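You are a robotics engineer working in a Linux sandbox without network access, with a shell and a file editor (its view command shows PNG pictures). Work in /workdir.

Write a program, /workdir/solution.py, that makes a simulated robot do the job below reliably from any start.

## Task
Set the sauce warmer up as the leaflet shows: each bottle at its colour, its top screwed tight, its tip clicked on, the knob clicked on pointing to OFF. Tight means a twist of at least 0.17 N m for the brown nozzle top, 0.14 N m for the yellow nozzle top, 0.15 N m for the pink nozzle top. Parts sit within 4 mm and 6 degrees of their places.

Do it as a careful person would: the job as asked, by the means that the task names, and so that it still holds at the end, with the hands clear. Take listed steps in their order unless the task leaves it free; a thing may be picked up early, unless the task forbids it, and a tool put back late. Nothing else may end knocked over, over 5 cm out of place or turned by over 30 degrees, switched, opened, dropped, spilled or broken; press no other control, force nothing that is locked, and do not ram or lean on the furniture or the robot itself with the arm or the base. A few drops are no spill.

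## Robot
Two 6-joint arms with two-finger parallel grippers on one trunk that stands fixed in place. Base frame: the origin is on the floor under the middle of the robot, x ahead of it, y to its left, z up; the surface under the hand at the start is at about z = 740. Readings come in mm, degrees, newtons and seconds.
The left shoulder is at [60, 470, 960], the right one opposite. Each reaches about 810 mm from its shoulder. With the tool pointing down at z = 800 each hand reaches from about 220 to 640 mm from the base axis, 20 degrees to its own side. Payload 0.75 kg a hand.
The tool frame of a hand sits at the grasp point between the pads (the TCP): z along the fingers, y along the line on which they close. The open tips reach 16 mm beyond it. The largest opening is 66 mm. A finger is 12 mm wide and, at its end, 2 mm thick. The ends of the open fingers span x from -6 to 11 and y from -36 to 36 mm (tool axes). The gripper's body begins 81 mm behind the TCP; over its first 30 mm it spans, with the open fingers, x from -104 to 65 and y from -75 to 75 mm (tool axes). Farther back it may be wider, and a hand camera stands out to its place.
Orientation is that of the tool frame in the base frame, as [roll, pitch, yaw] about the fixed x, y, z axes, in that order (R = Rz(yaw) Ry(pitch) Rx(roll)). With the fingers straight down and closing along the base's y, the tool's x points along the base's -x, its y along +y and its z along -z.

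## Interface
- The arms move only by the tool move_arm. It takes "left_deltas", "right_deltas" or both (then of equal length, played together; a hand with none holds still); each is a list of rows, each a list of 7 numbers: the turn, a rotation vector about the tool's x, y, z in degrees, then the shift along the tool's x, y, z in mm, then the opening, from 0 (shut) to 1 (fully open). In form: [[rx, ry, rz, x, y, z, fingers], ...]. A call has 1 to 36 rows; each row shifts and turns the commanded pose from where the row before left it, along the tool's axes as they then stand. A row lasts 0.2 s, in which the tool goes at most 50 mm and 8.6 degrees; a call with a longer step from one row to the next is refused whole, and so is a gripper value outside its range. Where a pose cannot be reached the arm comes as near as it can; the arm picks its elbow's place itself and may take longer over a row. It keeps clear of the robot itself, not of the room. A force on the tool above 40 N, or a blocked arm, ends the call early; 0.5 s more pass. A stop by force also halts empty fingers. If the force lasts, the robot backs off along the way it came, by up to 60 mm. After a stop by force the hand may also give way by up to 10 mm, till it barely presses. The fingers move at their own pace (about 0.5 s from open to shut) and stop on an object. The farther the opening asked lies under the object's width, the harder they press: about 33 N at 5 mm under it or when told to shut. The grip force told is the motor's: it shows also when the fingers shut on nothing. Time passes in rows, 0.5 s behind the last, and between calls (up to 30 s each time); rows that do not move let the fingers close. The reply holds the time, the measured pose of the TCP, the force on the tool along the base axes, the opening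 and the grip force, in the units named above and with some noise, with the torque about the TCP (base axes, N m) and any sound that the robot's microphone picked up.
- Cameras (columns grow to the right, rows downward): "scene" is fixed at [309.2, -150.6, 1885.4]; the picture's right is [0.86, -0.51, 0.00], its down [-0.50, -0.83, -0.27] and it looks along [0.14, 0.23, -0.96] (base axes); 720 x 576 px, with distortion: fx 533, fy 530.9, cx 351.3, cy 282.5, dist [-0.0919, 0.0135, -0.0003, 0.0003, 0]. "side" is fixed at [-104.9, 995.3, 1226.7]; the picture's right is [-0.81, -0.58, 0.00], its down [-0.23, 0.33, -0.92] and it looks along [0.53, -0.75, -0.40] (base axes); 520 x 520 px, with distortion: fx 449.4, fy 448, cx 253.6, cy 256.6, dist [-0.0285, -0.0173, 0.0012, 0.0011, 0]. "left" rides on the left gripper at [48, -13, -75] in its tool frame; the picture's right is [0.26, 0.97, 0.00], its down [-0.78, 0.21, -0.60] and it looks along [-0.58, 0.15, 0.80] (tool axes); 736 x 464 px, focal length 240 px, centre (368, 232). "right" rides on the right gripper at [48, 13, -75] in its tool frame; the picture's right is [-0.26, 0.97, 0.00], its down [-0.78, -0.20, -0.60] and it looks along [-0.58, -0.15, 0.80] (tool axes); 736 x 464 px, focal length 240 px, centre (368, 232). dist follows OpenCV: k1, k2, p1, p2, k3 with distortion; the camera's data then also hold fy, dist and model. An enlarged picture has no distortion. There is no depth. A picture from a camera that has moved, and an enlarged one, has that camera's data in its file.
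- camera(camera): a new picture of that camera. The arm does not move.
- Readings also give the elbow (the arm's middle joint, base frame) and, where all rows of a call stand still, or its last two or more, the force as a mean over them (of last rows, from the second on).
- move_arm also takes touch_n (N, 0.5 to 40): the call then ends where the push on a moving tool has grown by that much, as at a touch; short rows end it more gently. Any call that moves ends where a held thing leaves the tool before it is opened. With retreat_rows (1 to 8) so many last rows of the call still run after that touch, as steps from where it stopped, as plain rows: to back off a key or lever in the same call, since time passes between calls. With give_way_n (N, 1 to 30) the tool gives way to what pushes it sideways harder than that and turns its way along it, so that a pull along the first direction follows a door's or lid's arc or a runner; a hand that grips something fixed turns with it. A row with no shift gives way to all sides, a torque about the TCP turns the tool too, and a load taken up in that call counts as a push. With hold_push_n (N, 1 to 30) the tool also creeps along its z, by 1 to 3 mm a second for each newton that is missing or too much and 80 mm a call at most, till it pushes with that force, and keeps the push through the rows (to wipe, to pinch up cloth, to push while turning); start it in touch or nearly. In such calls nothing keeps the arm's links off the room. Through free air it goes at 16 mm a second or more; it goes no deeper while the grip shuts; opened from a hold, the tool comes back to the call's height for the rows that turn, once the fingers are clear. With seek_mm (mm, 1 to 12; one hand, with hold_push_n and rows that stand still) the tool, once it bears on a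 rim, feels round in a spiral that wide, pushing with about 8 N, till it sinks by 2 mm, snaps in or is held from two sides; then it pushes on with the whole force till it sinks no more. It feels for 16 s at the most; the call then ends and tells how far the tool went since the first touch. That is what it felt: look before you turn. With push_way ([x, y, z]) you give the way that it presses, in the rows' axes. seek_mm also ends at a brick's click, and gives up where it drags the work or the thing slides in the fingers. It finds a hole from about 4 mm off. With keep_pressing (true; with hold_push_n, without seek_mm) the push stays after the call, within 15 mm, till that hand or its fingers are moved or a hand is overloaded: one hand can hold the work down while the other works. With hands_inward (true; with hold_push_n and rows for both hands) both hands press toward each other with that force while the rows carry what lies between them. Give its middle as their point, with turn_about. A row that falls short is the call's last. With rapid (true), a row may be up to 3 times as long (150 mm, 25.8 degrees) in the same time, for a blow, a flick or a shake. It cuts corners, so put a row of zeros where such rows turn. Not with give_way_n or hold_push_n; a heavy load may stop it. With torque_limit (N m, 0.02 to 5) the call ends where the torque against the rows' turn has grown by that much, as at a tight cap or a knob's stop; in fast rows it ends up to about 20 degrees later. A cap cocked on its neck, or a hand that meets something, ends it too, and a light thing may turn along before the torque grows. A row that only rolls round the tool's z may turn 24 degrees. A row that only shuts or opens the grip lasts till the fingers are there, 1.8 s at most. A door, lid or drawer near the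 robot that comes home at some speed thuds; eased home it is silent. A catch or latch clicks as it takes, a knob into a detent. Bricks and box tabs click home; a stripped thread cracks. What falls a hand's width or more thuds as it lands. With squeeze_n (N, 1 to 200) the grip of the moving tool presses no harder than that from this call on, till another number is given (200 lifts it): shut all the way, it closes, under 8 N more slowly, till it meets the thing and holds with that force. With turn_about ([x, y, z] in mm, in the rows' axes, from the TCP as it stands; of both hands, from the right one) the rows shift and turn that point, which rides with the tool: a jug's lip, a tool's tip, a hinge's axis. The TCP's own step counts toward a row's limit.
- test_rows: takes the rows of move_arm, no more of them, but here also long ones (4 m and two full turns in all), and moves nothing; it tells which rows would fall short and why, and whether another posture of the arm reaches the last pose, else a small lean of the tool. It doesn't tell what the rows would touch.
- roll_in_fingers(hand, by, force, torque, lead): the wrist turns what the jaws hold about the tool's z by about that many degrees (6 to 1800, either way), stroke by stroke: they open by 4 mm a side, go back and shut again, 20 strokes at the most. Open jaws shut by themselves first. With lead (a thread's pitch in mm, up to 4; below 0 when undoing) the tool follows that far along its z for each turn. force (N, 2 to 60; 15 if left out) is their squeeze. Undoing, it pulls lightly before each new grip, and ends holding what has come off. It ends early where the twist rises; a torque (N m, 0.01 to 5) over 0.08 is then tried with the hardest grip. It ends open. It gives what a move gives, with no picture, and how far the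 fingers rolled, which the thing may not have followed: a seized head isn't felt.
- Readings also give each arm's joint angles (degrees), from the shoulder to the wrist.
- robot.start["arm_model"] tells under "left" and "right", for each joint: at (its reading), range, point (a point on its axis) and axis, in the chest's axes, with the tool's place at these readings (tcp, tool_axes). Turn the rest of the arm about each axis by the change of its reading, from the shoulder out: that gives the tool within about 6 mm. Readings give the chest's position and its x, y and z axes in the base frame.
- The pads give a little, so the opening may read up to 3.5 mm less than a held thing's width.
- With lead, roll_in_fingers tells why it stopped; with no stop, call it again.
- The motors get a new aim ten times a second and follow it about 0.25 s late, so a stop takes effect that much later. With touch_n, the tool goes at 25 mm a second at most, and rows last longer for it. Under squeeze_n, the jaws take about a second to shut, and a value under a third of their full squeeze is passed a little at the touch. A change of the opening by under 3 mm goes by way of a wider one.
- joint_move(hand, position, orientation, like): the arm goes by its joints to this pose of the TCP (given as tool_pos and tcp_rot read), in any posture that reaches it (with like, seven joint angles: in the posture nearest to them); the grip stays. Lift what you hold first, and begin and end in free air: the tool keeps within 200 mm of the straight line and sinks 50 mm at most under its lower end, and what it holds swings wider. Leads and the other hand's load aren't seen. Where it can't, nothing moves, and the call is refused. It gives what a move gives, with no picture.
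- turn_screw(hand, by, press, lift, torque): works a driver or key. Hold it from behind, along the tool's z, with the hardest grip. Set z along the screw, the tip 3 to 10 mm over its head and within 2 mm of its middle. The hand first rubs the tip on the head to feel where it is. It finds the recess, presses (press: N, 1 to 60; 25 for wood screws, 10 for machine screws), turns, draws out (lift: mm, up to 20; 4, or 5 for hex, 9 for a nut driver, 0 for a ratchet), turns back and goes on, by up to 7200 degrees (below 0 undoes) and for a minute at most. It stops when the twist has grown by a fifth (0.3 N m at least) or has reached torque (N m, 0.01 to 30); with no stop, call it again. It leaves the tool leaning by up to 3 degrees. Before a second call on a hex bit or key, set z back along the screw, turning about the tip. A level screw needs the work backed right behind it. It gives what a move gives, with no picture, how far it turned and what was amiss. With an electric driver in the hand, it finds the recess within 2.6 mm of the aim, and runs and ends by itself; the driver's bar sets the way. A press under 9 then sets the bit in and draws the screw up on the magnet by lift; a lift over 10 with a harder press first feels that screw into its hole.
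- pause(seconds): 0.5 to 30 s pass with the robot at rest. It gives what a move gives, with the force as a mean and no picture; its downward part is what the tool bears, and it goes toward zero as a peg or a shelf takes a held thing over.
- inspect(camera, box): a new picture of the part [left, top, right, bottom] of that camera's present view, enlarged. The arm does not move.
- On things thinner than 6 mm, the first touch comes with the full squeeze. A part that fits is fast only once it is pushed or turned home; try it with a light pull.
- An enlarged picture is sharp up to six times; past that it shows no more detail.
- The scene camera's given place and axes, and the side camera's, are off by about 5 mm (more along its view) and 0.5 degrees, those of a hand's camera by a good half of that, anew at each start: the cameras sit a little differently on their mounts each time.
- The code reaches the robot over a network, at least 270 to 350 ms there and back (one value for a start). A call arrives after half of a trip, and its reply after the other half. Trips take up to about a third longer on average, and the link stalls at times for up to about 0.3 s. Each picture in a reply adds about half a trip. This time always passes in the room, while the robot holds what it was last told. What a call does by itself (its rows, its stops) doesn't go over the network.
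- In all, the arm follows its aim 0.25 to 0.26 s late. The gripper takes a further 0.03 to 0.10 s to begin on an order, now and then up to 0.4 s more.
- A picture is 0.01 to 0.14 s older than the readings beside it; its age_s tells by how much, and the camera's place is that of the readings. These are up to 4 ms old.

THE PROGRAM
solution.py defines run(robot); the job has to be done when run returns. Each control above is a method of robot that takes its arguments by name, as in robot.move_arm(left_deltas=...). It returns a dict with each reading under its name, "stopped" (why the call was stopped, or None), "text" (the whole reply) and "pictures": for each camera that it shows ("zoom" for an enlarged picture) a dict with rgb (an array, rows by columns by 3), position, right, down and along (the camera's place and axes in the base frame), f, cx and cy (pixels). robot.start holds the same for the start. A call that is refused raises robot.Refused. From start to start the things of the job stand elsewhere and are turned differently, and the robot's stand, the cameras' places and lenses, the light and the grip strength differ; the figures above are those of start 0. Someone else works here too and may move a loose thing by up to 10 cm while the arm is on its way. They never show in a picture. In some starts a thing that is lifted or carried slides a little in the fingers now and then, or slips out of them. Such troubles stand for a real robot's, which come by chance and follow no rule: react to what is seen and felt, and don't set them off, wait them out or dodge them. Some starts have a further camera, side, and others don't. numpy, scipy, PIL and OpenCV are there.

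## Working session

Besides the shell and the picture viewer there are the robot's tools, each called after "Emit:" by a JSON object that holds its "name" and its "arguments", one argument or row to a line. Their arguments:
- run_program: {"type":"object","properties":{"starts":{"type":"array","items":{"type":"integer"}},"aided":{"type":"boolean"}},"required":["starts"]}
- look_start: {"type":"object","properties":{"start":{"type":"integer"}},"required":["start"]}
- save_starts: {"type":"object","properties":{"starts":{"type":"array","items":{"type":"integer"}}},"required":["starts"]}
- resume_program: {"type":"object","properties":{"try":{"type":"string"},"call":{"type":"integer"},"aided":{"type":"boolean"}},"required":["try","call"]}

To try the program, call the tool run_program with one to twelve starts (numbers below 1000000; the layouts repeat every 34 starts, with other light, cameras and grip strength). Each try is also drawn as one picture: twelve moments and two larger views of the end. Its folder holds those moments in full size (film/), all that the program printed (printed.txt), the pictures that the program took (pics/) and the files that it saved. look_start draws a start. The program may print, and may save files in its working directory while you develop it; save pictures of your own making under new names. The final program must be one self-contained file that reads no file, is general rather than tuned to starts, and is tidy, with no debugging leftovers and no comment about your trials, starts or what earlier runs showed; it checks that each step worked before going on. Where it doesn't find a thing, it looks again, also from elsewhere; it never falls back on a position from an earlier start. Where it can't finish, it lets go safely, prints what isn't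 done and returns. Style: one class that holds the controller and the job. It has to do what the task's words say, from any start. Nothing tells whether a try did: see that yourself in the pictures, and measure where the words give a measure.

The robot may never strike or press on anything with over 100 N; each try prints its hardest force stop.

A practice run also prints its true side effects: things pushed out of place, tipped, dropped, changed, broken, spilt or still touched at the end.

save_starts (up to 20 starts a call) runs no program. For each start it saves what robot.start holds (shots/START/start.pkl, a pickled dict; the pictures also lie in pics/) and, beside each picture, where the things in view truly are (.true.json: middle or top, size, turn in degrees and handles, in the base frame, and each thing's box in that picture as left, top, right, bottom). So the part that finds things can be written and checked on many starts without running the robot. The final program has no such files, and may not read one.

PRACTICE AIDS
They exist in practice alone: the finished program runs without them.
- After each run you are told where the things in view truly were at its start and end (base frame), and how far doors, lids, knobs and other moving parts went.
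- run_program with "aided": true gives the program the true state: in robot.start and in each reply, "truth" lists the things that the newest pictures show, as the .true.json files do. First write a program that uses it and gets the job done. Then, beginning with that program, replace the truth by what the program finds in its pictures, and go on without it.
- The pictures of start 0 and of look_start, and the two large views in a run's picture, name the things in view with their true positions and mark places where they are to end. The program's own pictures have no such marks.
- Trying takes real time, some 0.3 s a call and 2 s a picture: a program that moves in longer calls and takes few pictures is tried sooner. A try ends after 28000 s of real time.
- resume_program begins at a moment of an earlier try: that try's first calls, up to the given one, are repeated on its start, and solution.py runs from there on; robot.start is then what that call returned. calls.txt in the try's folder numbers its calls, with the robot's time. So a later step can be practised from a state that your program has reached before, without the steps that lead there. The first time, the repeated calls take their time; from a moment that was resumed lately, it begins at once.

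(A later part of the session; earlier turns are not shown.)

```bash
cd /workdir && cat src/g_hand.py
```

```text
from f_look import *  #DEV
class SauceWarmerJob(SauceWarmerJob):  #DEV

    # ------------------------------------------------------------------ measuring from close by
    def measure(self, hand, name, reach=4.0, lean=0.5, rise=1.5, around=None):
        """Fits a part near where it is thought to be, in a close view. Gives its pose, or None."""
        body = shape_of(name)
        if around is None:
            around = apply(self.where[name], body.corners + 2 * reach * np.sign(body.corners))
        view = self.look(hand, around)
        eye, blockers = self.eye(view), self.blockers(view, name)
        turn = reach / body.radius if body.period else 1e-3
        spread = np.diag([lean * DEG, lean * DEG, turn, reach, reach, rise])
        yaws = np.arange(4) * 45 * DEG if name == "knob" else [0]
        fit = max((fit_part(view, name, inv(eye) @ self.where[name] @ pose(rotation=rot_z(yaw)),
                            spread, blockers) for yaw in yaws), key=lambda f: f.support)
        self.shown(view, name, fit, inv(eye) @ self.where[name], spread, blockers)  #DEV
        T = eye @ (pointing(view, fit.pose) if name == "knob" else fit.pose)
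        self.trace("measure", name, fit.support, fit.share, T, (T - self.where[name])[:3, 3], "OTHER COLOUR" * int(other_colour(view, name, fit.pose)))  #DEV
        if fit.support < 0.42 or fit.share < 0.08 or other_colour(view, name, fit.pose):
            return None
        return T

    def measure_held(self, hand):
        """Finds anew how the part lies in the fingers, where it can only slide and swivel. Tells
        whether it was seen there."""
        name, grip = self.held[hand]
        body = shape_of(name)
        view = self.look(hand, apply(self.tool(hand) @ grip, body.corners + 8 * np.sign(body.corners)))
        moves = np.array([step_to(grip, nudged(np.eye(4), step, PADS) @ grip, body.middle) * 1e3
                          for step in np.eye(6) / 1e3]).T
        fit = None
        for slide in (1.5, 7.0):
            spread = moves * [1.5 * DEG, slide * DEG, (3 if name == "knob" else 0.5) * DEG, slide, 0.5, slide]
            other = fit_part(view, name, inv(self.mount(hand)) @ grip, spread, self.own_fingers(view))
            fit = other if not fit or other.support > fit.support + 0.12 else fit
            if fit.support > 0.72:
                break
        self.shown(view, name + " held", fit, inv(self.mount(hand)) @ grip, spread, self.own_fingers(view))  #DEV
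        change = inv(grip) @ self.mount(hand) @ fit.pose  #DEV
        self.trace("held", name, fit.support, fit.share, apply(self.mount(hand) @ fit.pose @ inv(grip), PADS) - PADS, grip[:3, :3] @ rotvec(change[:3, :3]) / DEG, self.opening(hand))  #DEV
        if fit.support > 0.4:
            self.held[hand] = (name, self.mount(hand) @ fit.pose)
        return fit.support > 0.4

    def check_held(self, hand):
        if not self.measure_held(hand):
            raise RuntimeError(f"the {self.held[hand][0]} isn't seen in the {hand} hand")

    def spot(self, name, views, area, last, least):
        """Notes where the views show a part, if they do so with more than the least score."""
        self.keep(name, views, area, last)  #DEV
        score, T = self.search(name, views, area)
        if name != "housing" and (last is not None or T is not None):
            other, fallen = self.search_fallen(name, views, area, T if last is None else last)
            if other > score + 0.03 and (T is None or np.abs(fallen - T)[:3, 3].max() > 6 or fallen[2, 2] < 0.9):
                score, T = other, fallen
        if score > least:
            self.where[name] = T
            self.fallen.pop(name, None)
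        return score > least

    def find(self, name, hand=None):
        """Looks for a part again: round its last place, then everywhere."""
        last = self.fallen.get(name, self.where.get(name))
        if last is not None:
            middle = np.r_[apply(last, shape_of(name).middle)[:2], TABLE]
            hand = hand or min(HANDS, key=lambda h: np.linalg.norm(middle - SHOULDER[h]))
            self.jaws[hand], views = FULL_OPENING, []
            for swing in (-70, 0, 70):
                lowest = 1020 if name in self.fallen or shape_of(name).bound > 40 else 900
                self.travel(hand, self.vantage(hand, middle, 190, swing * DEG, lowest, 50))
                views.append(self.look(hand))
            if self.spot(name, views, [(v - 130, v + 130) for v in middle[:2]], last, 0.36):
                return
        for shift in ((0, 0, 0), (-45, 0, -25)):
            views = self.tour("right", shift) + self.tour("left", shift)
            self.travel("left", PARK["left"])
            if self.spot(name, views + [self.look("scene")], TABLE_AREA, last, 0.27):
                return
        raise RuntimeError(f"the {name} is nowhere to be seen")

    # ------------------------------------------------------------------ choosing grips
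    def stance_cost(self, hand, T, opening, ignore, where=None):
        """How awkward a pose of the tool is; infinite where it is out of reach or has no room."""
        q = self.reach(hand, T, 20)
        if q is None or self.reach(hand, shifted(T, 18 * UP), 12) is None:
            return np.inf
        balls = self.arm_balls(hand, q, opening)
        thick = balls[balls[:, 3] > 9]
        gap = min(self.clearance(balls, ignore, where), np.min(thick[:, 2] - thick[:, 3]) - TABLE)
        if gap < 2 or np.min(balls[:, 2] - balls[:, 3]) < TABLE - 1.5:
            return np.inf
        return (12 / gap + 15 * abs(T[2, 1]) + max(0, 42 - (q[2] - UPPER_BEND) / DEG) / 12
                + (q[5] / 2) ** 2 + (q[3] / 1.5) ** 2)

    def stances(self, name, T, where=None):
        """For a part at a pose: a function that gives what each spin of a hand's grip costs."""
        @functools.cache
        def costs(hand, number):
            grip = GRIPS[kind_of(name)][number]
            return np.array([self.stance_cost(hand, T @ P, grip.opening, gripped_with(name), where)
                             for P in grip.poses])
        costs.pose = T
        return costs

    def seat(self, name, where=None):
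        """Where a part belongs, upright under the mouth of what holds it."""
        _, at, depth = SEATS[kind_of(name)]
        holder = (where or self.where)[holder_of(name)]
        hole = HOLE_PITCH * self.holes[colour_of(name)] if kind_of(name) == "bottle" else 0
        return pose(apply(holder, np.add(at, (hole, 0, depth))) - depth * UP, rot_z(yaw_of(holder)))

    def outlook(self, name):
        """The poses of all things when it is this part's turn, and of those still loose as well."""
        where = dict(self.where)
        if self.home is not None:
            where["aside housing"], where["housing"] = where["housing"], self.home
        for other in PARTS[:PARTS.index(name)]:
            if other not in self.fitted:
                if other in where:
                    where["loose " + other] = where[other]
                where[other] = self.seat(other, where)
        return where

    def goal_stances(self, name):
        where = self.outlook(name)
        return self.stances(name, self.seat(name, where), where)

    def effort(self, name, where=None):
        """How hard it is to take a part from where it stands."""
        stances = self.stances(name, self.where[name], where)
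        return self.plan(name, stances, stances).cost

    @staticmethod
    def plan(name, start, goal, hands=HANDS):
        """The best hand and grip to take a part from one pose to another (both given by stances)."""
        period = shape_of(name).period
        best = SimpleNamespace(cost=np.inf, final=False)
        for (number, grip), hand in itertools.product(enumerate(GRIPS[kind_of(name)]), hands):
            if grip.cost + start(hand, number).min() >= best.cost:
                continue
            costs = grip.cost + np.add.outer(start(hand, number), goal(hand, number))
            if period:
                costs[np.abs(wrap(np.subtract.outer(grip.spins, grip.spins), period)) > 0.01] = np.inf
            i, j = np.unravel_index(costs.argmin(), costs.shape)
            if costs[i, j] < best.cost:
                best = SimpleNamespace(cost=costs[i, j], hand=hand, grip=grip, take=grip.poses[i],
                                       goal=goal.pose @ grip.poses[j] @ inv(grip.poses[i]), final=False)
        return best

    def free_spots(self, name, hands, count=5, avoid=None):
        """Poses on the table with room for a part and the hand round it, handy for these hands."""
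        body = shape_of(name)
        spots = grid(np.arange(250 + body.radius, 600, 20), np.arange(-400, 660, 20), (TABLE,))
        far = np.max([np.abs(np.linalg.norm((spots - SHOULDER[hand])[:, :2], axis=1) - 400)
                      for hand in hands], axis=0)
        spots, far = spots[far < 260], far[far < 260]
        where, radii = self.outlook(name), (body.radius + 10, 40, 60)
        room = np.array([self.clearance(np.c_[spot + np.outer((10, 50, 110), UP), radii], (name,), where)
                         for spot in spots])
        costs = np.where(room > 4, np.maximum(far, 125) - 2 * np.minimum(room, 35), np.inf)
        if avoid is not None:
            costs[np.linalg.norm(spots - avoid, axis=1) < 200] = np.inf
        found = []
        while len(found) < count and costs.min() < np.inf:
            found.append(pose(spots[costs.argmin()]))
            costs[np.linalg.norm(spots - found[-1][:3, 3], axis=1) < 50] = np.inf
        return found

    def plan_relay(self, name, start, goal, avoid=None):
        """The best way to a free spot from which the part can go on to its goal."""
        period = shape_of(name).period
        best = SimpleNamespace(cost=np.inf, final=False)
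        takers, givers = ([hand for hand in HANDS if self.plan(name, end, end, [hand]).cost < np.inf]
                          for end in (start, goal))
        for first, second in itertools.product(takers, givers):
            for spot, yaw in itertools.product(self.free_spots(name, (first, second), 3, avoid),
                                               np.arange(0, period or 0.1, 30 * DEG)):
                between = self.stances(name, spot @ pose(rotation=rot_z(yaw)), self.outlook(name))
                plan = self.plan(name, start, between, [first])
                if plan.cost < best.cost:
                    plan.cost += self.plan(name, between, goal, [second]).cost
                    best = min(best, plan, key=lambda p: p.cost)
        return best

    # ------------------------------------------------------------------ taking and setting down
    def hover(self, hand, name, T):
        """The tool's pose T, lifted clear of a part."""
        return self.raised(hand, T, apply(self.where[name], shape_of(name).corners)[:, 2].max() + 48)

    def grasp(self, name, plan):
        """Grips a part as planned. Gives False, with empty fingers, if it stands elsewhere."""
        hand, body = plan.hand, shape_of(name)
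        self.jaws[hand] = FULL_OPENING
        self.travel(hand, self.hover(hand, name, self.where[name] @ plan.take))
        before, seen = self.where[name], self.measure(hand, name)
        if seen is None:
            self.missed.append((name, before[:3, 3]))
            self.find(name, hand)
            return False
        self.where[name] = pose(seen[:3, 3], before[:3, :3] @ rot_z(yaw_of(inv(before) @ seen)))
        T = self.where[name] @ plan.take
        if (abs(yaw_of(inv(before) @ seen)) > 20 * DEG
                or self.stance_cost(hand, T, plan.grip.opening, gripped_with(name)) == np.inf):
            return False
        self.jaws[hand] = plan.grip.opening
        above = shifted(T, self.where[name][:3, 2] * (25, 25, 0)) if name == "pan" else T
        above = self.raised(hand, above, max(T[2, 3] + 18, seen[2, 3] + min(body.height, 26) + 10))
        self.glide(hand, above)
        self.settle(hand, above, 2.0, 5.0)
        self.glide(hand, T, 6, learn=0.5)
        self.settle(hand, T, 1.3, 2.0, 3)
        self.set_jaws(hand, 0)
        self.trace("shut", self.opening(hand), self.reading[hand + "_gripper_force"], (self.tool(hand) - T)[:3, 3])  #DEV
        self.held[hand] = (name, pose((inv(self.tool(hand)) @ T)[:3, 3] * (1, 0, 1)) @ inv(plan.take))
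        del self.where[name]
        if abs(self.opening(hand) + 1 - plan.grip.width) > 4:
            self.let_go(hand, plan.grip.opening)
            return False
        return True

    def pick(self, name, plan):
        if not self.grasp(name, plan):
            return False
        T = self.tool(plan.hand)
        self.glide(plan.hand, self.raised(plan.hand, T, T[2, 3] + 20), 6)
        if self.measure_held(plan.hand):
            return True
        self.glide(plan.hand, T, 4)
        self.let_go(plan.hand, plan.grip.opening)
        self.find(name, plan.hand)
        return False

    def let_go(self, hand, opening):
        """Opens the fingers and lifts them clear."""
        name, grip = self.held.pop(hand)
        T = self.tool(hand)
        self.where[name] = T @ grip
        self.set_jaws(hand, opening)
        self.glide(hand, self.raised(hand, T, T[2, 3] + 18), 6, rest=0)
        self.glide(hand, self.hover(hand, name, T))
        self.jaws[hand] = FULL_OPENING

    def set_down(self, hand, spot, opening):
        """Stands the held part on the table."""
        name = self.held[hand][0]
        self.travel(hand, shifted(spot, 22 * UP) @ inv(self.held[hand][1]), 30)
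        self.measure_held(hand)
        T = spot @ inv(self.held[hand][1])
        self.glide(hand, shifted(T, 8 * UP), 5)
        self.settle(hand, shifted(T, 8 * UP), 3, 4)
        self.glide(hand, shifted(T, -3 * UP), 3)
        self.trace("set down", (self.tool(hand) - T)[:3, 3])  #DEV
        self.relax(hand)
        self.let_go(hand, opening)
        self.where[name] = pose([*self.where[name][:2, 3], TABLE], spot[:3, :3])

    def put_aside(self, hand):
        """Stands the held part on the free spot that its present grip suits best."""
        name, grip = self.held[hand]
        opening = min(self.opening(hand) + 20, FULL_OPENING)
        spots = [spot @ pose(rotation=rot_z(k * 15 * DEG))
                 for spot in self.free_spots(name, [hand]) for k in range(24)]
        costs = [self.stance_cost(hand, spot @ inv(grip), opening, (name,)) for spot in spots]
        if min(costs, default=np.inf) == np.inf:
            raise RuntimeError(f"there is no room to put the {name} down")
        self.set_down(hand, spots[np.argmin(costs)], opening)

    # ------------------------------------------------------------------ getting at the parts
    def loose(self):
        return [name for name in PARTS if name in self.where and name not in self.fitted]

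    def standing(self):
        """The poses of the things that aren't loose parts."""
        return {name: T for name, T in self.where.items() if name not in self.loose()}

    def move_aside(self, name, avoid=None):
        """Takes a loose part to a free spot, well away from the point `avoid`."""
        for _ in range(4):
            start = self.stances(name, self.where[name])
            plan = self.plan_relay(name, start, self.goal_stances(name), avoid)
            self.trace("aside", name, plan.cost, *([plan.hand, plan.take, plan.goal] if plan.cost < np.inf else []))  #DEV
            if plan.cost == np.inf:
                break
            if self.pick(name, plan):
                self.set_down(plan.hand, plan.goal, plan.grip.opening)
                return True
        return False

    def make_room(self, name):
        """Moves aside the loose parts that keep the hands from this one, the nearest first."""
        for _ in range(4):
            free = self.stances(name, self.where[name], self.standing())
            plan = self.plan(name, free, free)
            if self.effort(name) <= plan.cost + 8:
                return
            q = inverse(plan.hand, self.where[name] @ plan.take)
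            balls = self.arm_balls(plan.hand, q, plan.grip.opening)
            gaps = sorted((self.clearance(balls, where={other: self.where[other]}), other)
                          for other in self.loose() if other != name)
            if not any(self.move_aside(other, self.where[name][:3, 3]) for gap, other in gaps if gap < 40):
                return

    def plan_slide(self, trapped):
        """The nearest pose of the warmer that lets a hand at these parts, and what is in its way."""
        best = (np.inf, None, [])
        for shift in sorted(grid(np.arange(-60, 31, 15), np.arange(-120, 31, 10), (0,)), key=np.linalg.norm):
            T = self.where["housing"] @ pose(shift)
            in_way = [name for name in self.loose() if shape_of(name).radius < 30 and distance(
                SHAPES["housing"], apply(inv(T) @ self.where[name], shape_of(name).edges[:, :3])).min() < 8]
            cost = np.linalg.norm(shift) + 50 * len(in_way)
            skin = np.c_[apply(T, level(rectangle(312, 132, (30, 14)), 8)), np.zeros(88)]
            if (cost < best[0] and self.clearance(skin, ["housing"] + in_way) > 7
                    and all(self.effort(name, {**self.standing(), "housing": T}) < 8.5 for name in trapped)):
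                cost += sum(50 * (self.effort(name, {**self.where, "housing": T}) > 12) for name in trapped)
                best = min(best, (cost, T, in_way), key=lambda option: option[0])
        return best[1:]

    def drag(self, hand, T, lift):
        """Draws the held housing until the tool is at T. The joints give, so the aim goes as far
        beyond T as the tool falls short; pushing outward bears down, which more lift makes up for."""
        aim, beyond = self.tool(hand), T
        lift += 4.5 + 5 * unit((T - aim)[:2, 3]) @ unit(T[:2, 3] - SHOULDER[hand][:2])
        for stage in range(5):
            path = self.straight(hand, aim, beyond, int(np.linalg.norm((beyond - aim)[:3, 3]) / 3) + 1)
            path = [q for q in path if q is not None]
            push = -lift * np.minimum(stage + np.arange(len(path)) / 6, 1)
            if not path or self.follow(hand, path, push=push, since=inverse(hand, aim)):
                return
            miss = (T - self.tool(hand))[:3, 3] * (1, 1, 0)
            self.rep(f"slid {miss}", hand)  #DEV
            if np.linalg.norm(miss) < 4:
                return
            aim, beyond = beyond, shifted(beyond, miss)

    def slide_warmer(self, goal):
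        """Slides the empty housing over the table by its wall; tells whether it got to the goal."""
        corners = SHAPES["housing"].corners
        for lift in (0, -3, 3, -5, 0):
            self.trace("slide", self.where["housing"], goal)  #DEV
            if np.abs(apply(self.where["housing"], corners) - apply(goal, corners)).max() < 15:
                return True
            plan = self.plan("housing", *(self.stances("housing", T) for T in (self.where["housing"], goal)))
            if plan.cost < np.inf and self.grasp("housing", plan):
                self.drag(plan.hand, goal @ plan.take, lift)
                self.relax(plan.hand)
                self.let_go(plan.hand, plan.grip.opening)
                self.find_warmer()
        return False

    def trapped(self):
        """The parts that the empty warmer keeps the hands from."""
        return [name for name in self.loose() if not self.fitted and self.where[name][2, 2] > 0.99
                and self.effort(name, self.standing()) > 12 > self.effort(name, {name: None})]

    def clear_ahead(self):
        """Moves aside the parts that the filled warmer would put out of reach. For those that even
        the empty one does, it is slid aside and back."""
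        for _ in range(3):
            goal, in_way = self.plan_slide(self.trapped()) if self.trapped() else (None, [])
            if goal is not None:
                for name in in_way:
                    self.move_aside(name, apply(goal, (60, 0, 0)))
                self.home = self.where["housing"] if self.home is None else self.home
                if not self.slide_warmer(goal):
                    raise RuntimeError("the warmer doesn't slide aside")
            for name in self.loose():
                where = {other: T for other, T in self.outlook(name).items()
                         if not other.startswith("loose") and other not in PARTS[PARTS.index(name):]}
                later = self.effort(name, where)
                if later > 9 and self.effort(name, self.standing()) < later - 3:
                    self.make_room(name)
                    self.move_aside(name)
            if not self.trapped():
                break
        if self.home is not None and not self.slide_warmer(self.home):
            print("Not done: the warmer isn't quite back where it stood.")
        self.home = None

    def fetch(self, name):
        """Takes a part in a grip that serves to fit it, by way of a free spot where that helps."""
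        relayed = False
        for _ in range(8):
            if name not in self.where:
                self.find(name)
            self.make_room(name)
            start, goal = self.stances(name, self.where[name]), self.stances(name, self.seat(name))
            plan = self.plan(name, start, goal)
            plan.final = True
            if plan.cost > (30 if relayed else 7):
                plan = min(plan, self.plan_relay(name, start, goal), key=lambda p: p.cost - 2 * p.final)
            self.trace("plan", name, plan.cost, *([plan.hand, plan.final, plan.take, plan.goal] if plan.cost < np.inf else []))  #DEV
            if plan.cost == np.inf:
                raise RuntimeError(f"no hand can get at the {name} or its place")
            if self.pick(name, plan):
                if plan.final:
                    return plan
                self.set_down(plan.hand, plan.goal, plan.grip.opening)
                relayed = True
        raise RuntimeError(f"the {name} could not be picked up")
```

```bash
cd /workdir && cat src/f_look.py
```

```text
from e_ctrl import *  #DEV
class SauceWarmerJob(SauceWarmerJob):  #DEV

    # ------------------------------------------------------------------ looking
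    def look(self, camera, around=None):
        """A new view; `around` (points in the base frame) asks for an enlarged one of them."""
        if around is None:
            picture = self.robot.camera(camera=camera)["pictures"][camera]
        else:
            whole = make_view(self.robot.start["pictures"][camera], 1)
            whole.camera, whole.read = camera, self.joints(camera) - self.offsets[camera]
            size = np.array(whole.image.shape[1::-1])
            pixels = np.clip(project(whole, apply(inv(self.eye(whole)), around)), 0, size)
            half = size / 2 * np.clip(np.max((np.ptp(pixels, axis=0) + 24) / size), 1 / 5, 0.95)
            middle = np.clip((pixels.min(0) + pixels.max(0)) / 2, half, size - half)
            box = [int(v) for v in np.r_[middle - half, middle + half]]
            picture = self.robot.inspect(camera=camera, box=box)["pictures"]["zoom"]
        view = make_view(picture, self.white[camera])
        view.camera, view.read = camera, None
        if camera in HANDS:
            view.read = inverse(camera, view.told @ inv(MOUNT[camera]))
            view.fingers = fingers_shape(self.opening(camera))
        view.free = free_mask(view, self.own_fingers(view))
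        return view

    def mount(self, camera):
        return nudged(MOUNT[camera], self.mounts[camera], np.zeros(3))

    def eye(self, view):
        """Where the camera truly was."""
        if view.camera in HANDS:
            return forward(view.camera, view.read + self.offsets[view.camera]) @ self.mount(view.camera)
        return nudged(view.told, self.mounts[view.camera], np.zeros(3))

    def own_fingers(self, view):
        return [(view.fingers, inv(self.mount(view.camera)), 1.5)] if view.camera in HANDS else []

    def blockers(self, view, name):
        """All that may hide a part in this view, in the camera's frame."""
        back = inv(self.eye(view))
        found = self.own_fingers(view)
        found += [(shape_of(other), back @ T, -0.5 if other in self.fitted + ["housing"] else 1.5)
                  for other, T in self.where.items() if other != name]
        if self.held.get(view.camera, (name,))[0] != name:
            other, grip = self.held[view.camera]
            found.append((shape_of(other), inv(self.mount(view.camera)) @ grip, 1.5))
        return found

    def rate_poses(self, name, views, poses, step, exact):
        """How well the part, at each of the poses, fits all the views together. Exact rating is for
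        poses that lie close together."""
        body = shape_of(name)
        total, weights = np.zeros(len(poses)), np.zeros(len(poses))
        middles = placed_at(poses, body.middle[None])[:, 0]
        for view in views:
            back, blockers = inv(self.eye(view)), self.blockers(view, name)
            ahead = apply(back, middles)
            inside = np.abs(project(view, ahead) / view.image.shape[1::-1] - 0.5).max(1) < 0.6
            if not exact and body.bound < 40:
                inside[inside] = in_sight(ahead[inside], blockers)
            inside = np.flatnonzero(inside | (exact and inside.any()))
            for first in range(0, len(inside), 8000):
                some = inside[first:first + 8000]
                seen = np.float32(back) @ poses[some]
                if body.profile.size and not exact:
                    to_eye = -np.einsum("nij,ni->nj", seen[:, :3, :3], seen[:, :3, 3])
                    seen = seen @ spins(np.arctan2(to_eye[:, 1], to_eye[:, 0]))
                score, shown = rate(view, name, seen, step, blockers if exact else None)
                total[some] += score * shown ** 2
                weights[some] += shown ** 2
        return total / (weights + 0.15 + 0.04 * len(views))

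    def search(self, name, views, area=TABLE_AREA):
        """The likeliest pose of a part that stands on the table within an area, and its score."""
        body = shape_of(name)
        step = float(np.clip(body.radius / 3.5, 4, 12 if body.radius > 150 else 10))
        turn = 1.3 * step / body.radius
        yaws = [0.0] if body.profile.size else np.arange(0, body.period, turn)
        if name == "leaflet":
            yaws = np.arange(-120 * DEG, -60 * DEG, turn)
        places = np.stack(np.meshgrid(*(np.arange(*span, step) for span in area), yaws), -1).reshape(-1, 3)
        for other, T in self.where.items():
            if other != name and other not in self.fitted:
                feet = apply(inv(T), level(places, TABLE))
                span = np.abs(shape_of(other).corners).max(0) * (0.8 if shape_of(other).profile.size else 1)
                places = places[np.any(np.abs(feet) > span, axis=1)]
        misses = np.zeros(len(places))
        for other, place in self.missed:
            misses += (other == name) & (np.linalg.norm(places[:, :2] - place[:2], axis=1) < 2.5 * step)
        places = places[misses < 2]
        scores = self.rate_poses(name, views, upright(places), step, False)
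        near = np.linspace(-1, 1, 7)
        yaws = np.arange(-15, 16) * 12 * DEG if name == "knob" else near * turn if body.period else [0.0]
        best = (0.0, None)
        for _ in range(6):
            place = places[scores.argmax()]
            same = np.linalg.norm(places[:, :2] - place[:2], axis=1) < 3 * step
            scores[same & (np.abs(wrap(places[:, 2] - place[2], body.period or 1)) < 3 * turn)] = -1
            close = upright(place + grid(near * step, near * step, yaws))
            rated = self.rate_poses(name, views, close, step / 2.5, True)
            if rated.max() > best[0]:
                best = (float(rated.max()), close[rated.argmax()].astype(float))
        self.trace("search", name, round(best[0], 2), best[1])  #DEV
        return best

    def search_fallen(self, name, views, area, last):
        """The likeliest pose, and its score, of a part that may lie any way up on the table or on
        other things, most likely near its last pose."""
        body, rng, count = shape_of(name), np.random.default_rng(len(self.missed)), 80000
        step = float(np.clip(body.radius / 3.5, 4, 10))
        heights = relief({other: T for other, T in self.where.items() if other != name})
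        strewn = rng.normal(size=(count, 3)) * (35, 35, math.pi if body.profile.size else 0.25)
        places = np.vstack([strewn + np.r_[apply(last, body.middle)[:2], yaw_of(last)],
                            rng.uniform(*np.transpose([*area, (0, 2 * math.pi)]), (count, 3))])
        poses = tumbled(name, places, rng)
        poses[:, 2, 3] += buried(heights, body, poses)
        scores = self.rate_poses(name, views, poses, step, False)
        ends = placed_at(poses, body.middle + np.array([0 * UP, body.bound / 2 * UP]))
        alike = [other for other in PARTS if kind_of(other) == kind_of(name) and other not in self.fitted]
        starts = [self.seat(other) for other in alike if holder_of(other) in self.fitted + ["housing"]]
        for _ in range(16):
            starts.append(poses[scores.argmax()].astype(float))
            scores[np.abs(ends - ends[scores.argmax()]).max((1, 2)) < 1.5 * step] = -1
        best = (0.0, None)
        for T in starts:
            for size in (0.8, 0.5, 0.3, 0.15):
                spread = np.diag([1 / body.bound] * 2 + [bool(body.period) / body.radius] + [1] * 3)
                close = scattered(body, T, size * step * spread, 401)
                rated = self.rate_poses(name, views, close, max(size, 0.4) * step, True)
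                T = close[rated.argmax()]
            depth = buried(cv2.erode(heights, np.ones((11, 11))), body, T[None])[0]
            depth = min(buried(cv2.dilate(heights, np.ones((11, 11))), body, T[None])[0], max(depth, 0))
            seated = any(np.abs(T - seat)[:3, 3].max() < 6 for seat in starts[:-16])
            score = rated.max() - (0 if seated else 0.01 * max(abs(depth) - 4, 0))
            self.candidate(score, rated.max(), depth, T)  #DEV
            best = max(best, (score, T), key=lambda pair: pair[0])
        self.trace("search fallen", name, round(best[0], 2), best[1])  #DEV
        return best

    # ------------------------------------------------------------------ survey and calibration
    def calibrate(self, sightings, fingers):
        """Finds the joints' offsets, the cameras' mounts and the parts' places that agree best with
        the sightings (view, part, its fit) and with where each hand's camera sees its fingers."""
        names = sorted({name for _, name, _ in sightings})
        places = {name: self.where[name] for name in names}
        noise = np.diag(np.r_[[0.15 * DEG] * 3, [0.5] * 3] ** 2)

        def root(information):
            values, vectors = np.linalg.eigh(np.linalg.solve(np.eye(6) + information @ noise, information))
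            return (vectors * np.sqrt(np.maximum(values, 0))).T

        roots = [root(fit.information) for _, _, fit in sightings]
        finger_roots = {hand: 3 * root(fit.information) for hand, fit in fingers.items()}
        offset = np.radians([1.2, 0.6, 0.8, 3, 1.5, 3])
        mount = np.r_[[0.2 * DEG] * 3, [2.5] * 3]
        scale = np.r_[offset, offset, mount, mount, [0.4 * DEG] * 3, 4, 4, 8,
                      np.tile([0.3, 30, 30], len(names))]

        def misfit(fit, expected, about):
            D = inv(fit.pose) @ expected
            return np.r_[(D[[2, 0, 1], [1, 2, 0]] - D[[1, 2, 0], [2, 0, 1]]) / 2, apply(D, about) - about]

        def residuals(x):
            values = x * scale
            self.offsets = dict(zip(HANDS, values[:12].reshape(2, 6)))
            self.mounts = dict(zip(HANDS + ("scene",), values[12:30].reshape(3, 6)))
            for name, (yaw, dx, dy) in zip(names, values[30:].reshape(-1, 3)):
                turn = rot_z(yaw if shape_of(name).period else 0)
                self.where[name] = places[name] @ pose([dx, dy, 0], turn)
            backs = {id(view): view for view, _, _ in sightings}
            backs = {key: inv(self.eye(view)) for key, view in backs.items()}
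            misses = [R @ misfit(fit, backs[id(view)] @ self.where[name], shape_of(name).middle)
                      for R, (view, name, fit) in zip(roots, sightings)]
            misses += [finger_roots[hand] @ misfit(fit, inv(self.mount(hand)), fit.about)
                       for hand, fit in fingers.items()]
            misses = np.array(misses)
            sizes = np.sum(misses ** 2, axis=1, keepdims=True) / 9 + 1e-9
            return np.r_[(misses * np.sqrt(np.log1p(sizes) / sizes)).ravel(), x]

        start = np.concatenate(list(self.offsets.values()) + list(self.mounts.values())
                               + [np.zeros(3 * len(names))]) / scale
        result = least_squares(residuals, start, method="lm", max_nfev=25 * len(start), ftol=1e-4)
        residuals(result.x)
        self.trace("calibrate", len(sightings), round(result.cost, 1), *[np.degrees(v) for v in self.offsets.values()], *[v[3:] for v in self.mounts.values()])  #DEV

    def fit_fingers(self, views):
        """Where the open fingers stand in a hand's camera: they alone stay sharp in the mean picture."""
        view = SimpleNamespace(**{**vars(views[0]), "image": sum(v.image for v in views) / len(views)})
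        nominal = inv(MOUNT[view.camera])
        fits = [fit_edges(view, view.fingers, nominal @ pose(shift), np.diag([0.25 * DEG] * 3 + [4] * 3),
                          6, prior=nominal) for shift in grid((-3, 0, 3), (-3, 0, 3), (0,))]
        fit = max(fits, key=lambda f: f.support)
        fit.about = view.fingers.middle
        back = nominal @ inv(fit.pose)
        self.mounts[view.camera] = np.r_[rotvec(back[:3, :3]), back[:3, 3]]
        self.trace("fingers", view.camera, fit.support, back[:3, 3])  #DEV
        return fit

    def first_sighting(self, view, housing):
        """Finds the housing in the view of a hand whose true turn isn't known yet."""
        tool = forward(view.camera, view.read)
        poses = turns(grid(*[np.arange(-9, 9.1, 1.2) * DEG] * 2, np.arange(-9, 10, 1.5) * DEG))
        poses[len(poses) // 2] = np.eye(4)
        poses = inv(self.mount(view.camera)) @ poses @ (inv(tool) @ housing)
        score, shown = rate(view, "housing", poses, 7, self.own_fingers(view))
        fits = [fit_edges(view, SHAPES["housing"], poses[k], np.diag([0.05] * 3 + [15] * 3), 7,
                          self.own_fingers(view)) for k in np.argsort(-score * shown ** 0.3)[:16:2]]
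        return max(fits, key=lambda f: f.support)

    def sightings(self, views, names, reach):
        found = []
        for view, name in itertools.product(views, names):
            T = inv(self.eye(view)) @ self.where[name]
            if T[2, 3] > 50 and shape_of(name).radius * view.f > 7 * np.linalg.norm(T[:3, 3]):
                fit = fit_edges(view, shape_of(name), T, np.diag([0.3 * DEG] * 3 + [1] * 3) * reach,
                                reach, self.blockers(view, name))
                if fit.support > 0.5 and fit.share > 0.5:
                    found.append((view, name, fit))
        return found

    def vantage(self, hand, point, distance_from, swing=0.0, lowest=0.0, short=0.0):
        """A clear pose from which the hand's camera sees a point, as nearly from above as may be;
        the tool points `short` of it."""
        heading = math.atan2(*(point - SHOULDER[hand])[1::-1])
        point = point - short * rot_z(heading + swing)[:, 0]
        for back, tilt in itertools.product(distance_from + np.arange(0, 400, 50), range(0, 56, 8)):
            R = tool_down(heading + swing, tilt * DEG, heading)
            T = pose(point - back * R[:, 2], R)
            q = self.reach(hand, T, 35)
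            if (q is not None and T[2, 3] > lowest
                    and self.clearance(self.arm_balls(hand, q, FULL_OPENING, self.held.get(hand))) > 25):
                return T
        raise RuntimeError(f"the {hand} hand finds no place to look from")

    def tour(self, hand, shift=(0, 0, 0)):
        """Views of the hand's half of the table."""
        side = 1 if hand == "left" else -1
        views = []
        for x, y, z, heading, tilt in ((330, 20, 1030, -25, 0), (400, 0, 1060, -5, 24),
                                       (490, 130, 1070, -75, 14), (430, 250, 1070, 0, 26),
                                       (480, 340, 1050, 50, 4), (340, 290, 1030, 0, 0)):
            y += 70 + (110 if hand == "left" and y > 200 else 0)
            self.travel(hand, pose(np.array([x, side * y, z]) + shift,
                                   tool_down(side * heading * DEG, tilt * DEG)))
            views.append(self.look(hand))
        return views

    def read_labels(self, views):
        """Gives each colour the hole behind its label."""
        tones = np.zeros((3, 3))
        for view, hole in itertools.product(views, (-1, 0, 1)):
            label = grid(-35 + HOLE_PITCH * hole + np.arange(-30, 31, 4), (-57, -53, -49), (83.7,))
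            pixels = project(view, apply(inv(self.eye(view)) @ self.where["housing"], label))[None]
            tones[hole + 1] += [np.mean(colour_map(sample(view.image, pixels), colour)
                                        * sample(view.free, pixels)) for colour in COLOURS]
        order = max(itertools.permutations(range(3)), key=lambda holes: tones[holes, range(3)].sum())
        self.holes = {colour: hole - 1 for colour, hole in zip(COLOURS, order)}
        self.trace("labels", tones, self.holes)  #DEV

    def survey(self):
        """Finds all parts, and with them the errors of the arms' readings and the cameras' mounts."""
        for hand in HANDS:
            self.travel(hand, PARK[hand])
        for outward in (0, 90, 180):
            views = [self.look("scene")]
            score, housing = self.search("housing", views)
            if score > 0.25:
                break
            for hand, side in zip(HANDS, (1, -1)):
                self.glide(hand, shifted(PARK[hand], (0, side * (outward + 90), 0)), 30)
        else:
            raise RuntimeError("the warmer is nowhere to be seen")
        self.where = {"housing": housing}
        fingers, close = {}, []
        for hand in HANDS[::-1]:
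            own = []
            for swing, back in ((-30, 230), (25, 260)):
                self.travel(hand, self.vantage(hand, apply(housing, [0, 0, 84]), back, swing * DEG, 1020))
                own.append(self.look(hand))
            own += self.tour(hand)
            fingers[hand] = self.fit_fingers(own)
            for view in own:
                view.free = free_mask(view, self.own_fingers(view))
            close += own[:4]
            views += own
        both_ways = [(T, [self.first_sighting(view, T) for view in close])
                     for T in (housing, housing @ pose(rotation=rot_z(math.pi)))]
        for _, fits in both_ways: self.trace("first", np.array([f.support for f in fits]), np.array([f.share for f in fits]))  #DEV
        self.where["housing"], fits = max(both_ways, key=lambda way: sum(f.support for f in way[1]))
        best = np.reshape([fit.support for fit in fits], (2, 4)).max(1).repeat(4)
        self.calibrate([(view, "housing", fit) for view, fit, most in zip(close, fits, best)
                        if fit.support > 0.72 * most and fit.share > 0.4]
                       + self.sightings(views[:1], ["housing"], 8), fingers)
        large = ["leaflet", "plate", "pan"] + [f"{colour} bottle" for colour in COLOURS[::-1]]
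        middling = [f"{colour} top" for colour in COLOURS[::-1]] + ["knob"]
        for names, reach in ((large, 7), (middling, 4), ([f"{c} tip" for c in COLOURS[::-1]], 0)):
            for name in names:
                score, T = self.search(name, views)
                if score > 0.25:
                    self.where[name] = T
            if reach:
                self.calibrate(self.sightings(views, list(self.where), reach), fingers)
        self.read_labels(views)
        if getattr(self, "log", None) is not None: self.views = views  #DEV
```

```bash
cd /workdir && cat src/d_see.py
```

```text
from c_parts import *  #DEV


# ----------------------------------------------------------------------------------------------
# Pictures
# ----------------------------------------------------------------------------------------------
def make_view(picture, white):
    axes = np.c_[picture["right"], picture["down"], picture["along"]]
    return SimpleNamespace(image=picture["rgb"].astype(np.float32) / np.float32(white),
                           f=float(picture["f"]), fy=float(picture.get("fy", picture["f"])),
                           cx=float(picture["cx"]) - 0.5, cy=float(picture["cy"]) - 0.5,
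                           dist=[float(k) for k in picture.get("dist", ())][:2], layers={},
                           told=pose(picture["position"], Rotation.from_matrix(axes).as_matrix()))


def white_of(picture):
    """The colour cast of a camera, from the bright and nearly grey pixels of a whole picture."""
    pixels = picture["rgb"].reshape(-1, 3).astype(float) + 1
    pixels = pixels[(pixels.min(1) > 0.55 * pixels.max(1)) & (pixels.max(1) < 248)]
    pixels = pixels[pixels[:, 1] >= np.percentile(pixels[:, 1], 75)]
    return np.median(pixels / pixels[:, :1], axis=0)


def project(view, points):
    """Pixels of points given in the camera's frame; what lies behind it falls far outside."""
    depth = np.maximum(points[..., 2], 1.0)
    x, y = points[..., 0] / depth, points[..., 1] / depth
    if view.dist:
        r2 = np.minimum(x * x + y * y, 1.5)
        gain = 1 + r2 * (view.dist[0] + view.dist[1] * r2)
        x, y = x * gain, y * gain
    return np.stack([view.f * x + view.cx, view.fy * y + view.cy], axis=-1)


def sample(image, pixels):
    return cv2.remap(image, pixels.astype(np.float32, copy=False), None, cv2.INTER_LINEAR)


def nudged(T, step, about):
    """T after a turn step[:3] about the point `about` and a shift step[3:], in its own axes."""
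    R = rot(step[:3])
    return T @ pose(about + step[3:] - R @ about, R)


def step_to(T, other, about):
    """The step that nudges T onto another pose."""
    change = inv(T) @ other
    return np.r_[rotvec(change[:3, :3]), apply(change, about) - about]


def visible_edges(view, body, T, blockers):
    """The body's edge samples that the picture shows. T and the blockers' poses are in the
    camera's frame. Gives the points, their pixels and outward normals there, and the silhouette."""
    eye = inv(T)[:3, 3]
    points, tangents, outward, seen, silhouette = outline_from(body, eye)
    placed = apply(T, points)
    pixels = project(view, placed)
    seen = seen & ~hidden(body, points, eye, -0.3)
    whole = max(seen.sum(), 1)
    seen &= np.all((pixels > 3) & (pixels < np.array(view.image.shape[1::-1]) - 4), axis=1)
    for other, where, margin in blockers:
        back = inv(where)
        seen[seen] = ~hidden(other, apply(back, placed[seen]), back[:3, 3], margin)
    along = unit(project(view, apply(T, points + 0.1 * tangents)) - pixels)
    lengths = np.linalg.norm(np.cross(tangents, unit(eye - points)), axis=1)
    normals = along[:, ::-1] * [1, -1]
    away = project(view, apply(T, points + 0.1 * outward)) - pixels
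    normals *= np.where(np.sum(normals * away, axis=1) < 0, -1, 1)[:, None]
    return SimpleNamespace(points=points[seen], tangents=tangents[seen], pixels=pixels[seen],
                           normals=normals[seen], silhouette=silhouette[seen], lengths=lengths[seen],
                           index=np.flatnonzero(seen),  #DEV
                           share=seen.sum() / whole)


def contrast(change, brightness):
    """How strong a colour change is, with a change of hue counting more than one of shade."""
    relative = change / (brightness + 25)
    shade = relative.mean(-1, keepdims=True)
    return np.sqrt(shade[..., 0] ** 2 + 3 * np.sum((relative - shade) ** 2, axis=-1))


def edge_peaks(view, seen, reach, stride):
    """Places (pixels along the normal) and strengths of the picture's edges near each sample."""
    steps = np.arange(-math.ceil(reach / stride) - 3, math.ceil(reach / stride) + 4) * stride
    pixels = seen.pixels[:, None] + steps[:, None] * seen.normals[:, None]
    side = (seen.normals[:, ::-1] * [stride, -stride])[:, None]
    colours = sum(sample(view.image, pixels + k * side) for k in (-1.5, -0.5, 0.5, 1.5)) / 4
    change = colours[:, 2:] - colours[:, :-2]
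    strength = contrast(change, cv2.blur(colours, (5, 1))[:, 1:-1])[:, 1:-1]
    size = contrast(change, colours.mean(1, keepdims=True))
    before, here, after = size[:, :-2], size[:, 1:-1], size[:, 2:]
    peak = (here > before) & (here >= after)
    shift = 0.5 * (after - before) / np.maximum(2 * here - before - after, 1e-6)
    inside = np.all((pixels > 2) & (pixels < np.array(view.image.shape[1::-1]) - 3), axis=2)
    strength = strength ** 2 / (strength ** 2 + 0.07 ** 2) * (0.7 + np.minimum(strength, 0.3))
    return steps[2:-2] + np.where(peak, shift, 0) * stride, strength * (peak & inside[:, 2:-2])


def fit_edges(view, body, T, spread, reach, blockers=(), prior=None):
    """Fits the body's pose in the camera's frame to the picture's edges, starting from T.
    spread: six likely steps away from prior, as columns; reach: how far to look (mm).
    Gives the pose, what the picture tells of it (information matrix) and the share of edges met."""
    prior, stiffness = T if prior is None else prior, np.linalg.inv(spread @ spread.T)
    scale = view.f / max(apply(T, body.middle)[2], 40.0)
    stride = float(np.clip(scale / 6, 1, 2))
    fine = max(0.7, 0.17 * scale)
    result = SimpleNamespace(pose=T, information=np.zeros((6, 6)), support=0.0, share=0.0)
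    for width in np.geomspace(max(reach * scale / 2, 2 * fine), fine, 4):
        seen = visible_edges(view, body, T, blockers)
        if len(seen.points) < 12:
            return result
        places, strengths = edge_peaks(view, seen, 2.5 * width + 2, stride)
        rows = np.arange(len(places))
        for _ in range(4):
            def offsets(step):
                pixels = project(view, apply(nudged(T, step, body.middle), seen.points))
                return np.sum((pixels - seen.pixels) * seen.normals, axis=1)
            now = offsets(np.zeros(6))
            J = np.stack([(offsets(step) - now) * 1e4 for step in np.eye(6) * 1e-4], axis=1)
            likely = strengths * np.exp(-0.5 * ((places - now[:, None]) / width) ** 2)
            best = likely.argmax(1)
            weights = likely[rows, best] * seen.lengths
            information = J.T @ (J * weights[:, None]) / (2 * width) ** 2
            pull = J.T @ (weights * (places[rows, best] - now)) / (2 * width) ** 2
            pull += stiffness @ step_to(T, prior, body.middle)
            T = nudged(T, np.linalg.solve(information + stiffness, pull), body.middle)
    return SimpleNamespace(pose=T, information=information, support=weights.sum() / seen.lengths.sum(),
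                           seen=seen, weights=weights / seen.lengths, found=seen.pixels + seen.normals * places[rows, best][:, None],  #DEV
                           share=seen.share)


def edge_field(image, blur):
    """For each pixel the direction of the edges near it, as the cosine and sine of twice the angle;
    a clean edge gives about 1."""
    smooth = cv2.GaussianBlur(image, (0, 0), 0.7)
    slopes = []
    for dx in (1, 0):
        relative = cv2.Sobel(smooth, cv2.CV_32F, dx, 1 - dx, scale=0.25) / (smooth + 25)
        shade = relative.mean(2, keepdims=True)
        slopes.append(0.58 * shade + 1.7 * (relative - shade))
    gx, gy = slopes
    field = np.dstack([np.sum(gx * gx - gy * gy, axis=2), np.sum(2 * gx * gy, axis=2)])
    size = np.linalg.norm(field, axis=2)
    field /= (cv2.dilate(size, np.ones((3, 3))) + 0.06 ** 2)[..., None]
    return cv2.GaussianBlur(field, (0, 0), blur) * math.hypot(blur, 1)


def placed_at(poses, points):
    """Points under many poses at once: poses x points x 3."""
    poses = poses.astype(np.float32)
    return np.float32(points) @ poses[:, :3, :3].transpose(0, 2, 1) + poses[:, None, :3, 3]


def edge_match(view, field, poses, points, tangents):
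    """How well each edge sample meets an edge of the picture, under each pose; also its pixel."""
    pixels = project(view, placed_at(poses, points))
    along = project(view, placed_at(poses, points + tangents)) - pixels
    x, y = along[..., 0], along[..., 1]
    found = sample(field, pixels)
    match = (found[..., 0] * (y * y - x * x) - found[..., 1] * 2 * x * y) / (x * x + y * y + 1e-9)
    return np.clip(match, -0.3, 1), pixels


def reduced(view, factor):
    """The same view with a smaller picture."""
    if factor >= 1:
        return view
    image = cv2.resize(view.image, None, fx=factor, fy=factor, interpolation=cv2.INTER_AREA)
    return SimpleNamespace(**{**vars(view), "image": image, "f": view.f * factor,
                              "fy": view.fy * factor, "cx": (view.cx + 0.5) * factor - 0.5,
                              "cy": (view.cy + 0.5) * factor - 0.5})


def colour_map(image, colour):
    """How much each pixel looks like a part of this colour, from 0 to 1."""
    hue, saturation, value = cv2.split(cv2.cvtColor(image + 3, cv2.COLOR_RGB2HSV))
    if colour == "black":
        coarse = cv2.resize(value, (32, 24), interpolation=cv2.INTER_AREA)
        around = cv2.resize(cv2.dilate(coarse, np.ones((5, 5))), value.shape[::-1])
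        return np.clip((0.72 - value / around) / 0.2, 0, 1) * np.clip((0.28 - saturation) / 0.12, 0, 1)
    middle, width, pale = {"red": (3, 11, 0.2), "brown": (16, 13, 0.1), "yellow": (39, 14, 0.18),
                           "pink": (-19, 14, 0.15)}[colour]
    hue = wrap(hue, 360)
    off = np.abs(hue - middle)
    if colour in ("yellow", "pink"):                # where red is burnt out, the true hue is redder
        off = np.where(image[..., 0] > 240, np.minimum(off, np.abs(0.6 * hue - middle)), off)
    return np.clip((width - off) / 5, 0, 1) * np.clip((saturation - pale) / 0.15, 0, 1)


def layer(view, zoom, what):
    """The view reduced by about `zoom`, and its edge field (what = None) or a colour's map."""
    step = int(np.clip(round(-2 * math.log2(zoom)), 0, 8))
    if (step, "view") not in view.layers:
        view.layers[step, "view"] = reduced(view, 2 ** (-step / 2))
    small = view.layers[step, "view"]
    if (step, what) not in view.layers:
        view.layers[step, what] = (colour_map(small.image, what) if what
                                   else edge_field(small.image, 1.0))
    return small, view.layers[step, what]


def free_mask(view, blockers):
    """1 where none of the blockers (poses in the camera's frame) covers the picture."""
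    mask = np.ones(view.image.shape[:2], np.float32)
    for body, where, _ in blockers:
        for solid in body.solids:
            pixels = np.clip(project(view, apply(where, solid)), -2e4, 2e4).astype(np.int32)
            cv2.fillConvexPoly(mask, cv2.convexHull(pixels), 0)
    return cv2.erode(mask, np.ones((9, 9)))


def in_sight(points, blockers):
    """Which points none of the blockers hides (all in the camera's frame)."""
    clear, rays = np.ones(len(points), bool), unit(points)
    for body, where, margin in blockers:
        middle, back = apply(where, body.middle), inv(where)
        near = clear & (middle @ middle - (rays @ middle) ** 2 < body.bound ** 2)
        clear[near] = ~hidden(body, apply(back, points[near]), back[:3, 3], margin)
    return clear


def rate(view, name, poses, step, blockers=None):
    """How well the part fits the picture at each pose (camera's frame, about `step` mm apart), and
    how much of it is in view. With blockers the poses lie close together and what hides the part
    is allowed for; without, they may lie anywhere on the table."""
    body, colour = shape_of(name), colour_of(name)
    core, ring = body.core, body.ring
    if blockers is None:
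        eye = [400, 0, 500] if body.profile.size else [0, -300, 3000]
        points, tangents, _, seen, silhouette = outline_from(body, np.array(eye, float))
        seen = np.flatnonzero(silhouette if body.profile.size else seen)
        seen = seen[::math.ceil(len(seen) / (16 if body.profile.size else 48))]
        points, tangents, share = points[seen], tangents[seen], 1.0
        depth = np.percentile(np.linalg.norm(poses[:, :3, 3], axis=1), 20) * 0.8
    else:
        T = poses[len(poses) // 2]
        seen = visible_edges(view, body, T, blockers)
        points, tangents, share = seen.points, seen.tangents, seen.share
        depth = max(apply(T, body.middle)[2], 60)
        if len(points) < 10:
            return np.zeros(len(poses)), np.zeros(len(poses))
    zoom = 1.6 * depth / (step * view.f)
    small, field = layer(view, zoom, None)
    free = cv2.resize(view.free, small.image.shape[1::-1], interpolation=cv2.INTER_AREA)
    match, pixels = edge_match(small, field, poses, points, tangents)
    shown = sample(free, pixels)
    score = np.sum(match * shown, axis=1) / (shown.sum(1) + 2)
    if colour:
        pixels = project(small, placed_at(poses, np.vstack([core, ring])))
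        clear = sample(free, pixels)
        tone = sample(layer(view, zoom, colour)[1], pixels) * clear
        inner, outer = (tone[:, part].sum(1) / (clear[:, part].sum(1) + 0.3)
                        for part in (slice(len(core)), slice(len(core), None)))
        weight = 0.55 if body.profile.size else 0.25
        score = (1 - weight) * score + weight * (inner - 0.7 * outer)
    return score, shown.mean(1) * share


def scattered(body, T, spread, count):
    """Poses strewn round T by about `spread` (six steps as columns), with T itself in the middle."""
    steps = np.random.default_rng(0).normal(size=(count, 6)) @ spread.T
    steps[count // 2] = 0
    poses = turns(steps[:, :3])
    poses[:, :3, 3] = body.middle + steps[:, 3:] - poses[:, :3, :3] @ body.middle
    return T @ poses


def fit_part(view, name, T, spread, blockers):
    """Fits a part that lies within about twice `spread` of T: from the starts that look best and,
    as long as that helps a poor fit, from all round it."""
    def merit(fit):
        return fit.support - 0.01 * np.sum(np.linalg.solve(spread, step_to(T, fit.pose, body.middle)) ** 2)

    body = shape_of(name)
    poses = scattered(body, T, spread, 2001)
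    step = np.abs(spread[3:]).max() / 3
    starts = np.argsort(-rate(view, name, poses, step, blockers)[0])[[0, 1, 3, 8]]
    best = max((fit_edges(view, body, poses[k], spread, 1 + step, blockers, T) for k in (1000, *starts)),
               key=merit)
    for radius in (1.5, 3.0, 1.5):
        if 0 < best.support < 0.72:
            best = max([best] + [fit_edges(view, body, best.pose @ pose(shift), spread, 1, blockers, T)
                                 for shift in level(circle(radius, 8), 0)], key=merit)
    return best


def pointing(view, T):
    """The knob's pose, turned round if its white mark lies on the other half of the bar."""
    mark = grid((-0.6, 0.6), (5, 7, 9, 11), (26,))
    ahead, behind = (sample(view.image, project(view, apply(T, mark * [1, s, 1]))[None]).mean()
                     for s in (1, -1))
    return T if ahead > behind else T @ pose(rotation=rot_z(math.pi))


def other_colour(view, name, T):
    """Whether what stands at T shows another of the three colours than this part's."""
    if colour_of(name) not in COLOURS:
        return False
    pixels = sample(view.image, project(view, apply(T, shape_of(name).core))[None])
    tones = {colour: colour_map(pixels, colour).mean() for colour in COLOURS}
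    return max(tones.values()) > tones[colour_of(name)] + 0.5


def upright(places):
    """Poses on the table from rows of x, y and yaw."""
    poses = spins(places[:, 2])
    poses[:, :2, 3], poses[:, 2, 3] = places[:, :2], TABLE
    return poses


def tumbled(name, places, rng):
    """Poses over places (x, y, yaw) of a part that has fallen: level, on its side or aslant."""
    count, body = len(places), shape_of(name)
    tilts = rng.normal(size=(count, 3)) * (22 * DEG, 18 * DEG, 0) * (rng.random((count, 3)) < 0.4)
    tilts[:, int(bool(body.profile.size))] += rng.choice(LYING[kind_of(name)], count) * DEG
    poses = upright(places) @ np.float32(turns(tilts))
    if name == "knob":
        poses = poses @ spins(rng.uniform(0, 2 * math.pi, count))
    poses[:, :2, 3] -= (poses[:, :3, :3] @ body.middle)[:, :2]
    return poses


def relief(where):
    """The heights of the table and the things on it, as a picture of a pixel a mm from RELIEF_CORNER."""
    heights = np.full((1800, 1000), TABLE, np.float32)
    solids = [apply(T, solid) for name, T in where.items() if name != "leaflet"
              for solid in shape_of(name).solids]
    for solid in sorted(solids, key=lambda corners: corners[:, 2].max()):
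        outline = cv2.convexHull(np.int32(np.round(solid[:, :2] - RELIEF_CORNER)))
        cv2.fillConvexPoly(heights, outline, solid[:, 2].max())
    return heights


def buried(heights, body, poses):
    """How deep the body lies in the relief under each pose; below 0 it floats."""
    points = body.edges[::math.ceil(len(body.edges) / 70), :3]
    depths = []
    for first in range(0, len(poses), 8000):
        placed = placed_at(poses[first:first + 8000], points)
        under = cv2.remap(heights, placed[..., :2] - RELIEF_CORNER, None, cv2.INTER_NEAREST)
        depths.append(np.max(under - placed[..., 2], axis=1))
    return np.concatenate(depths)
```

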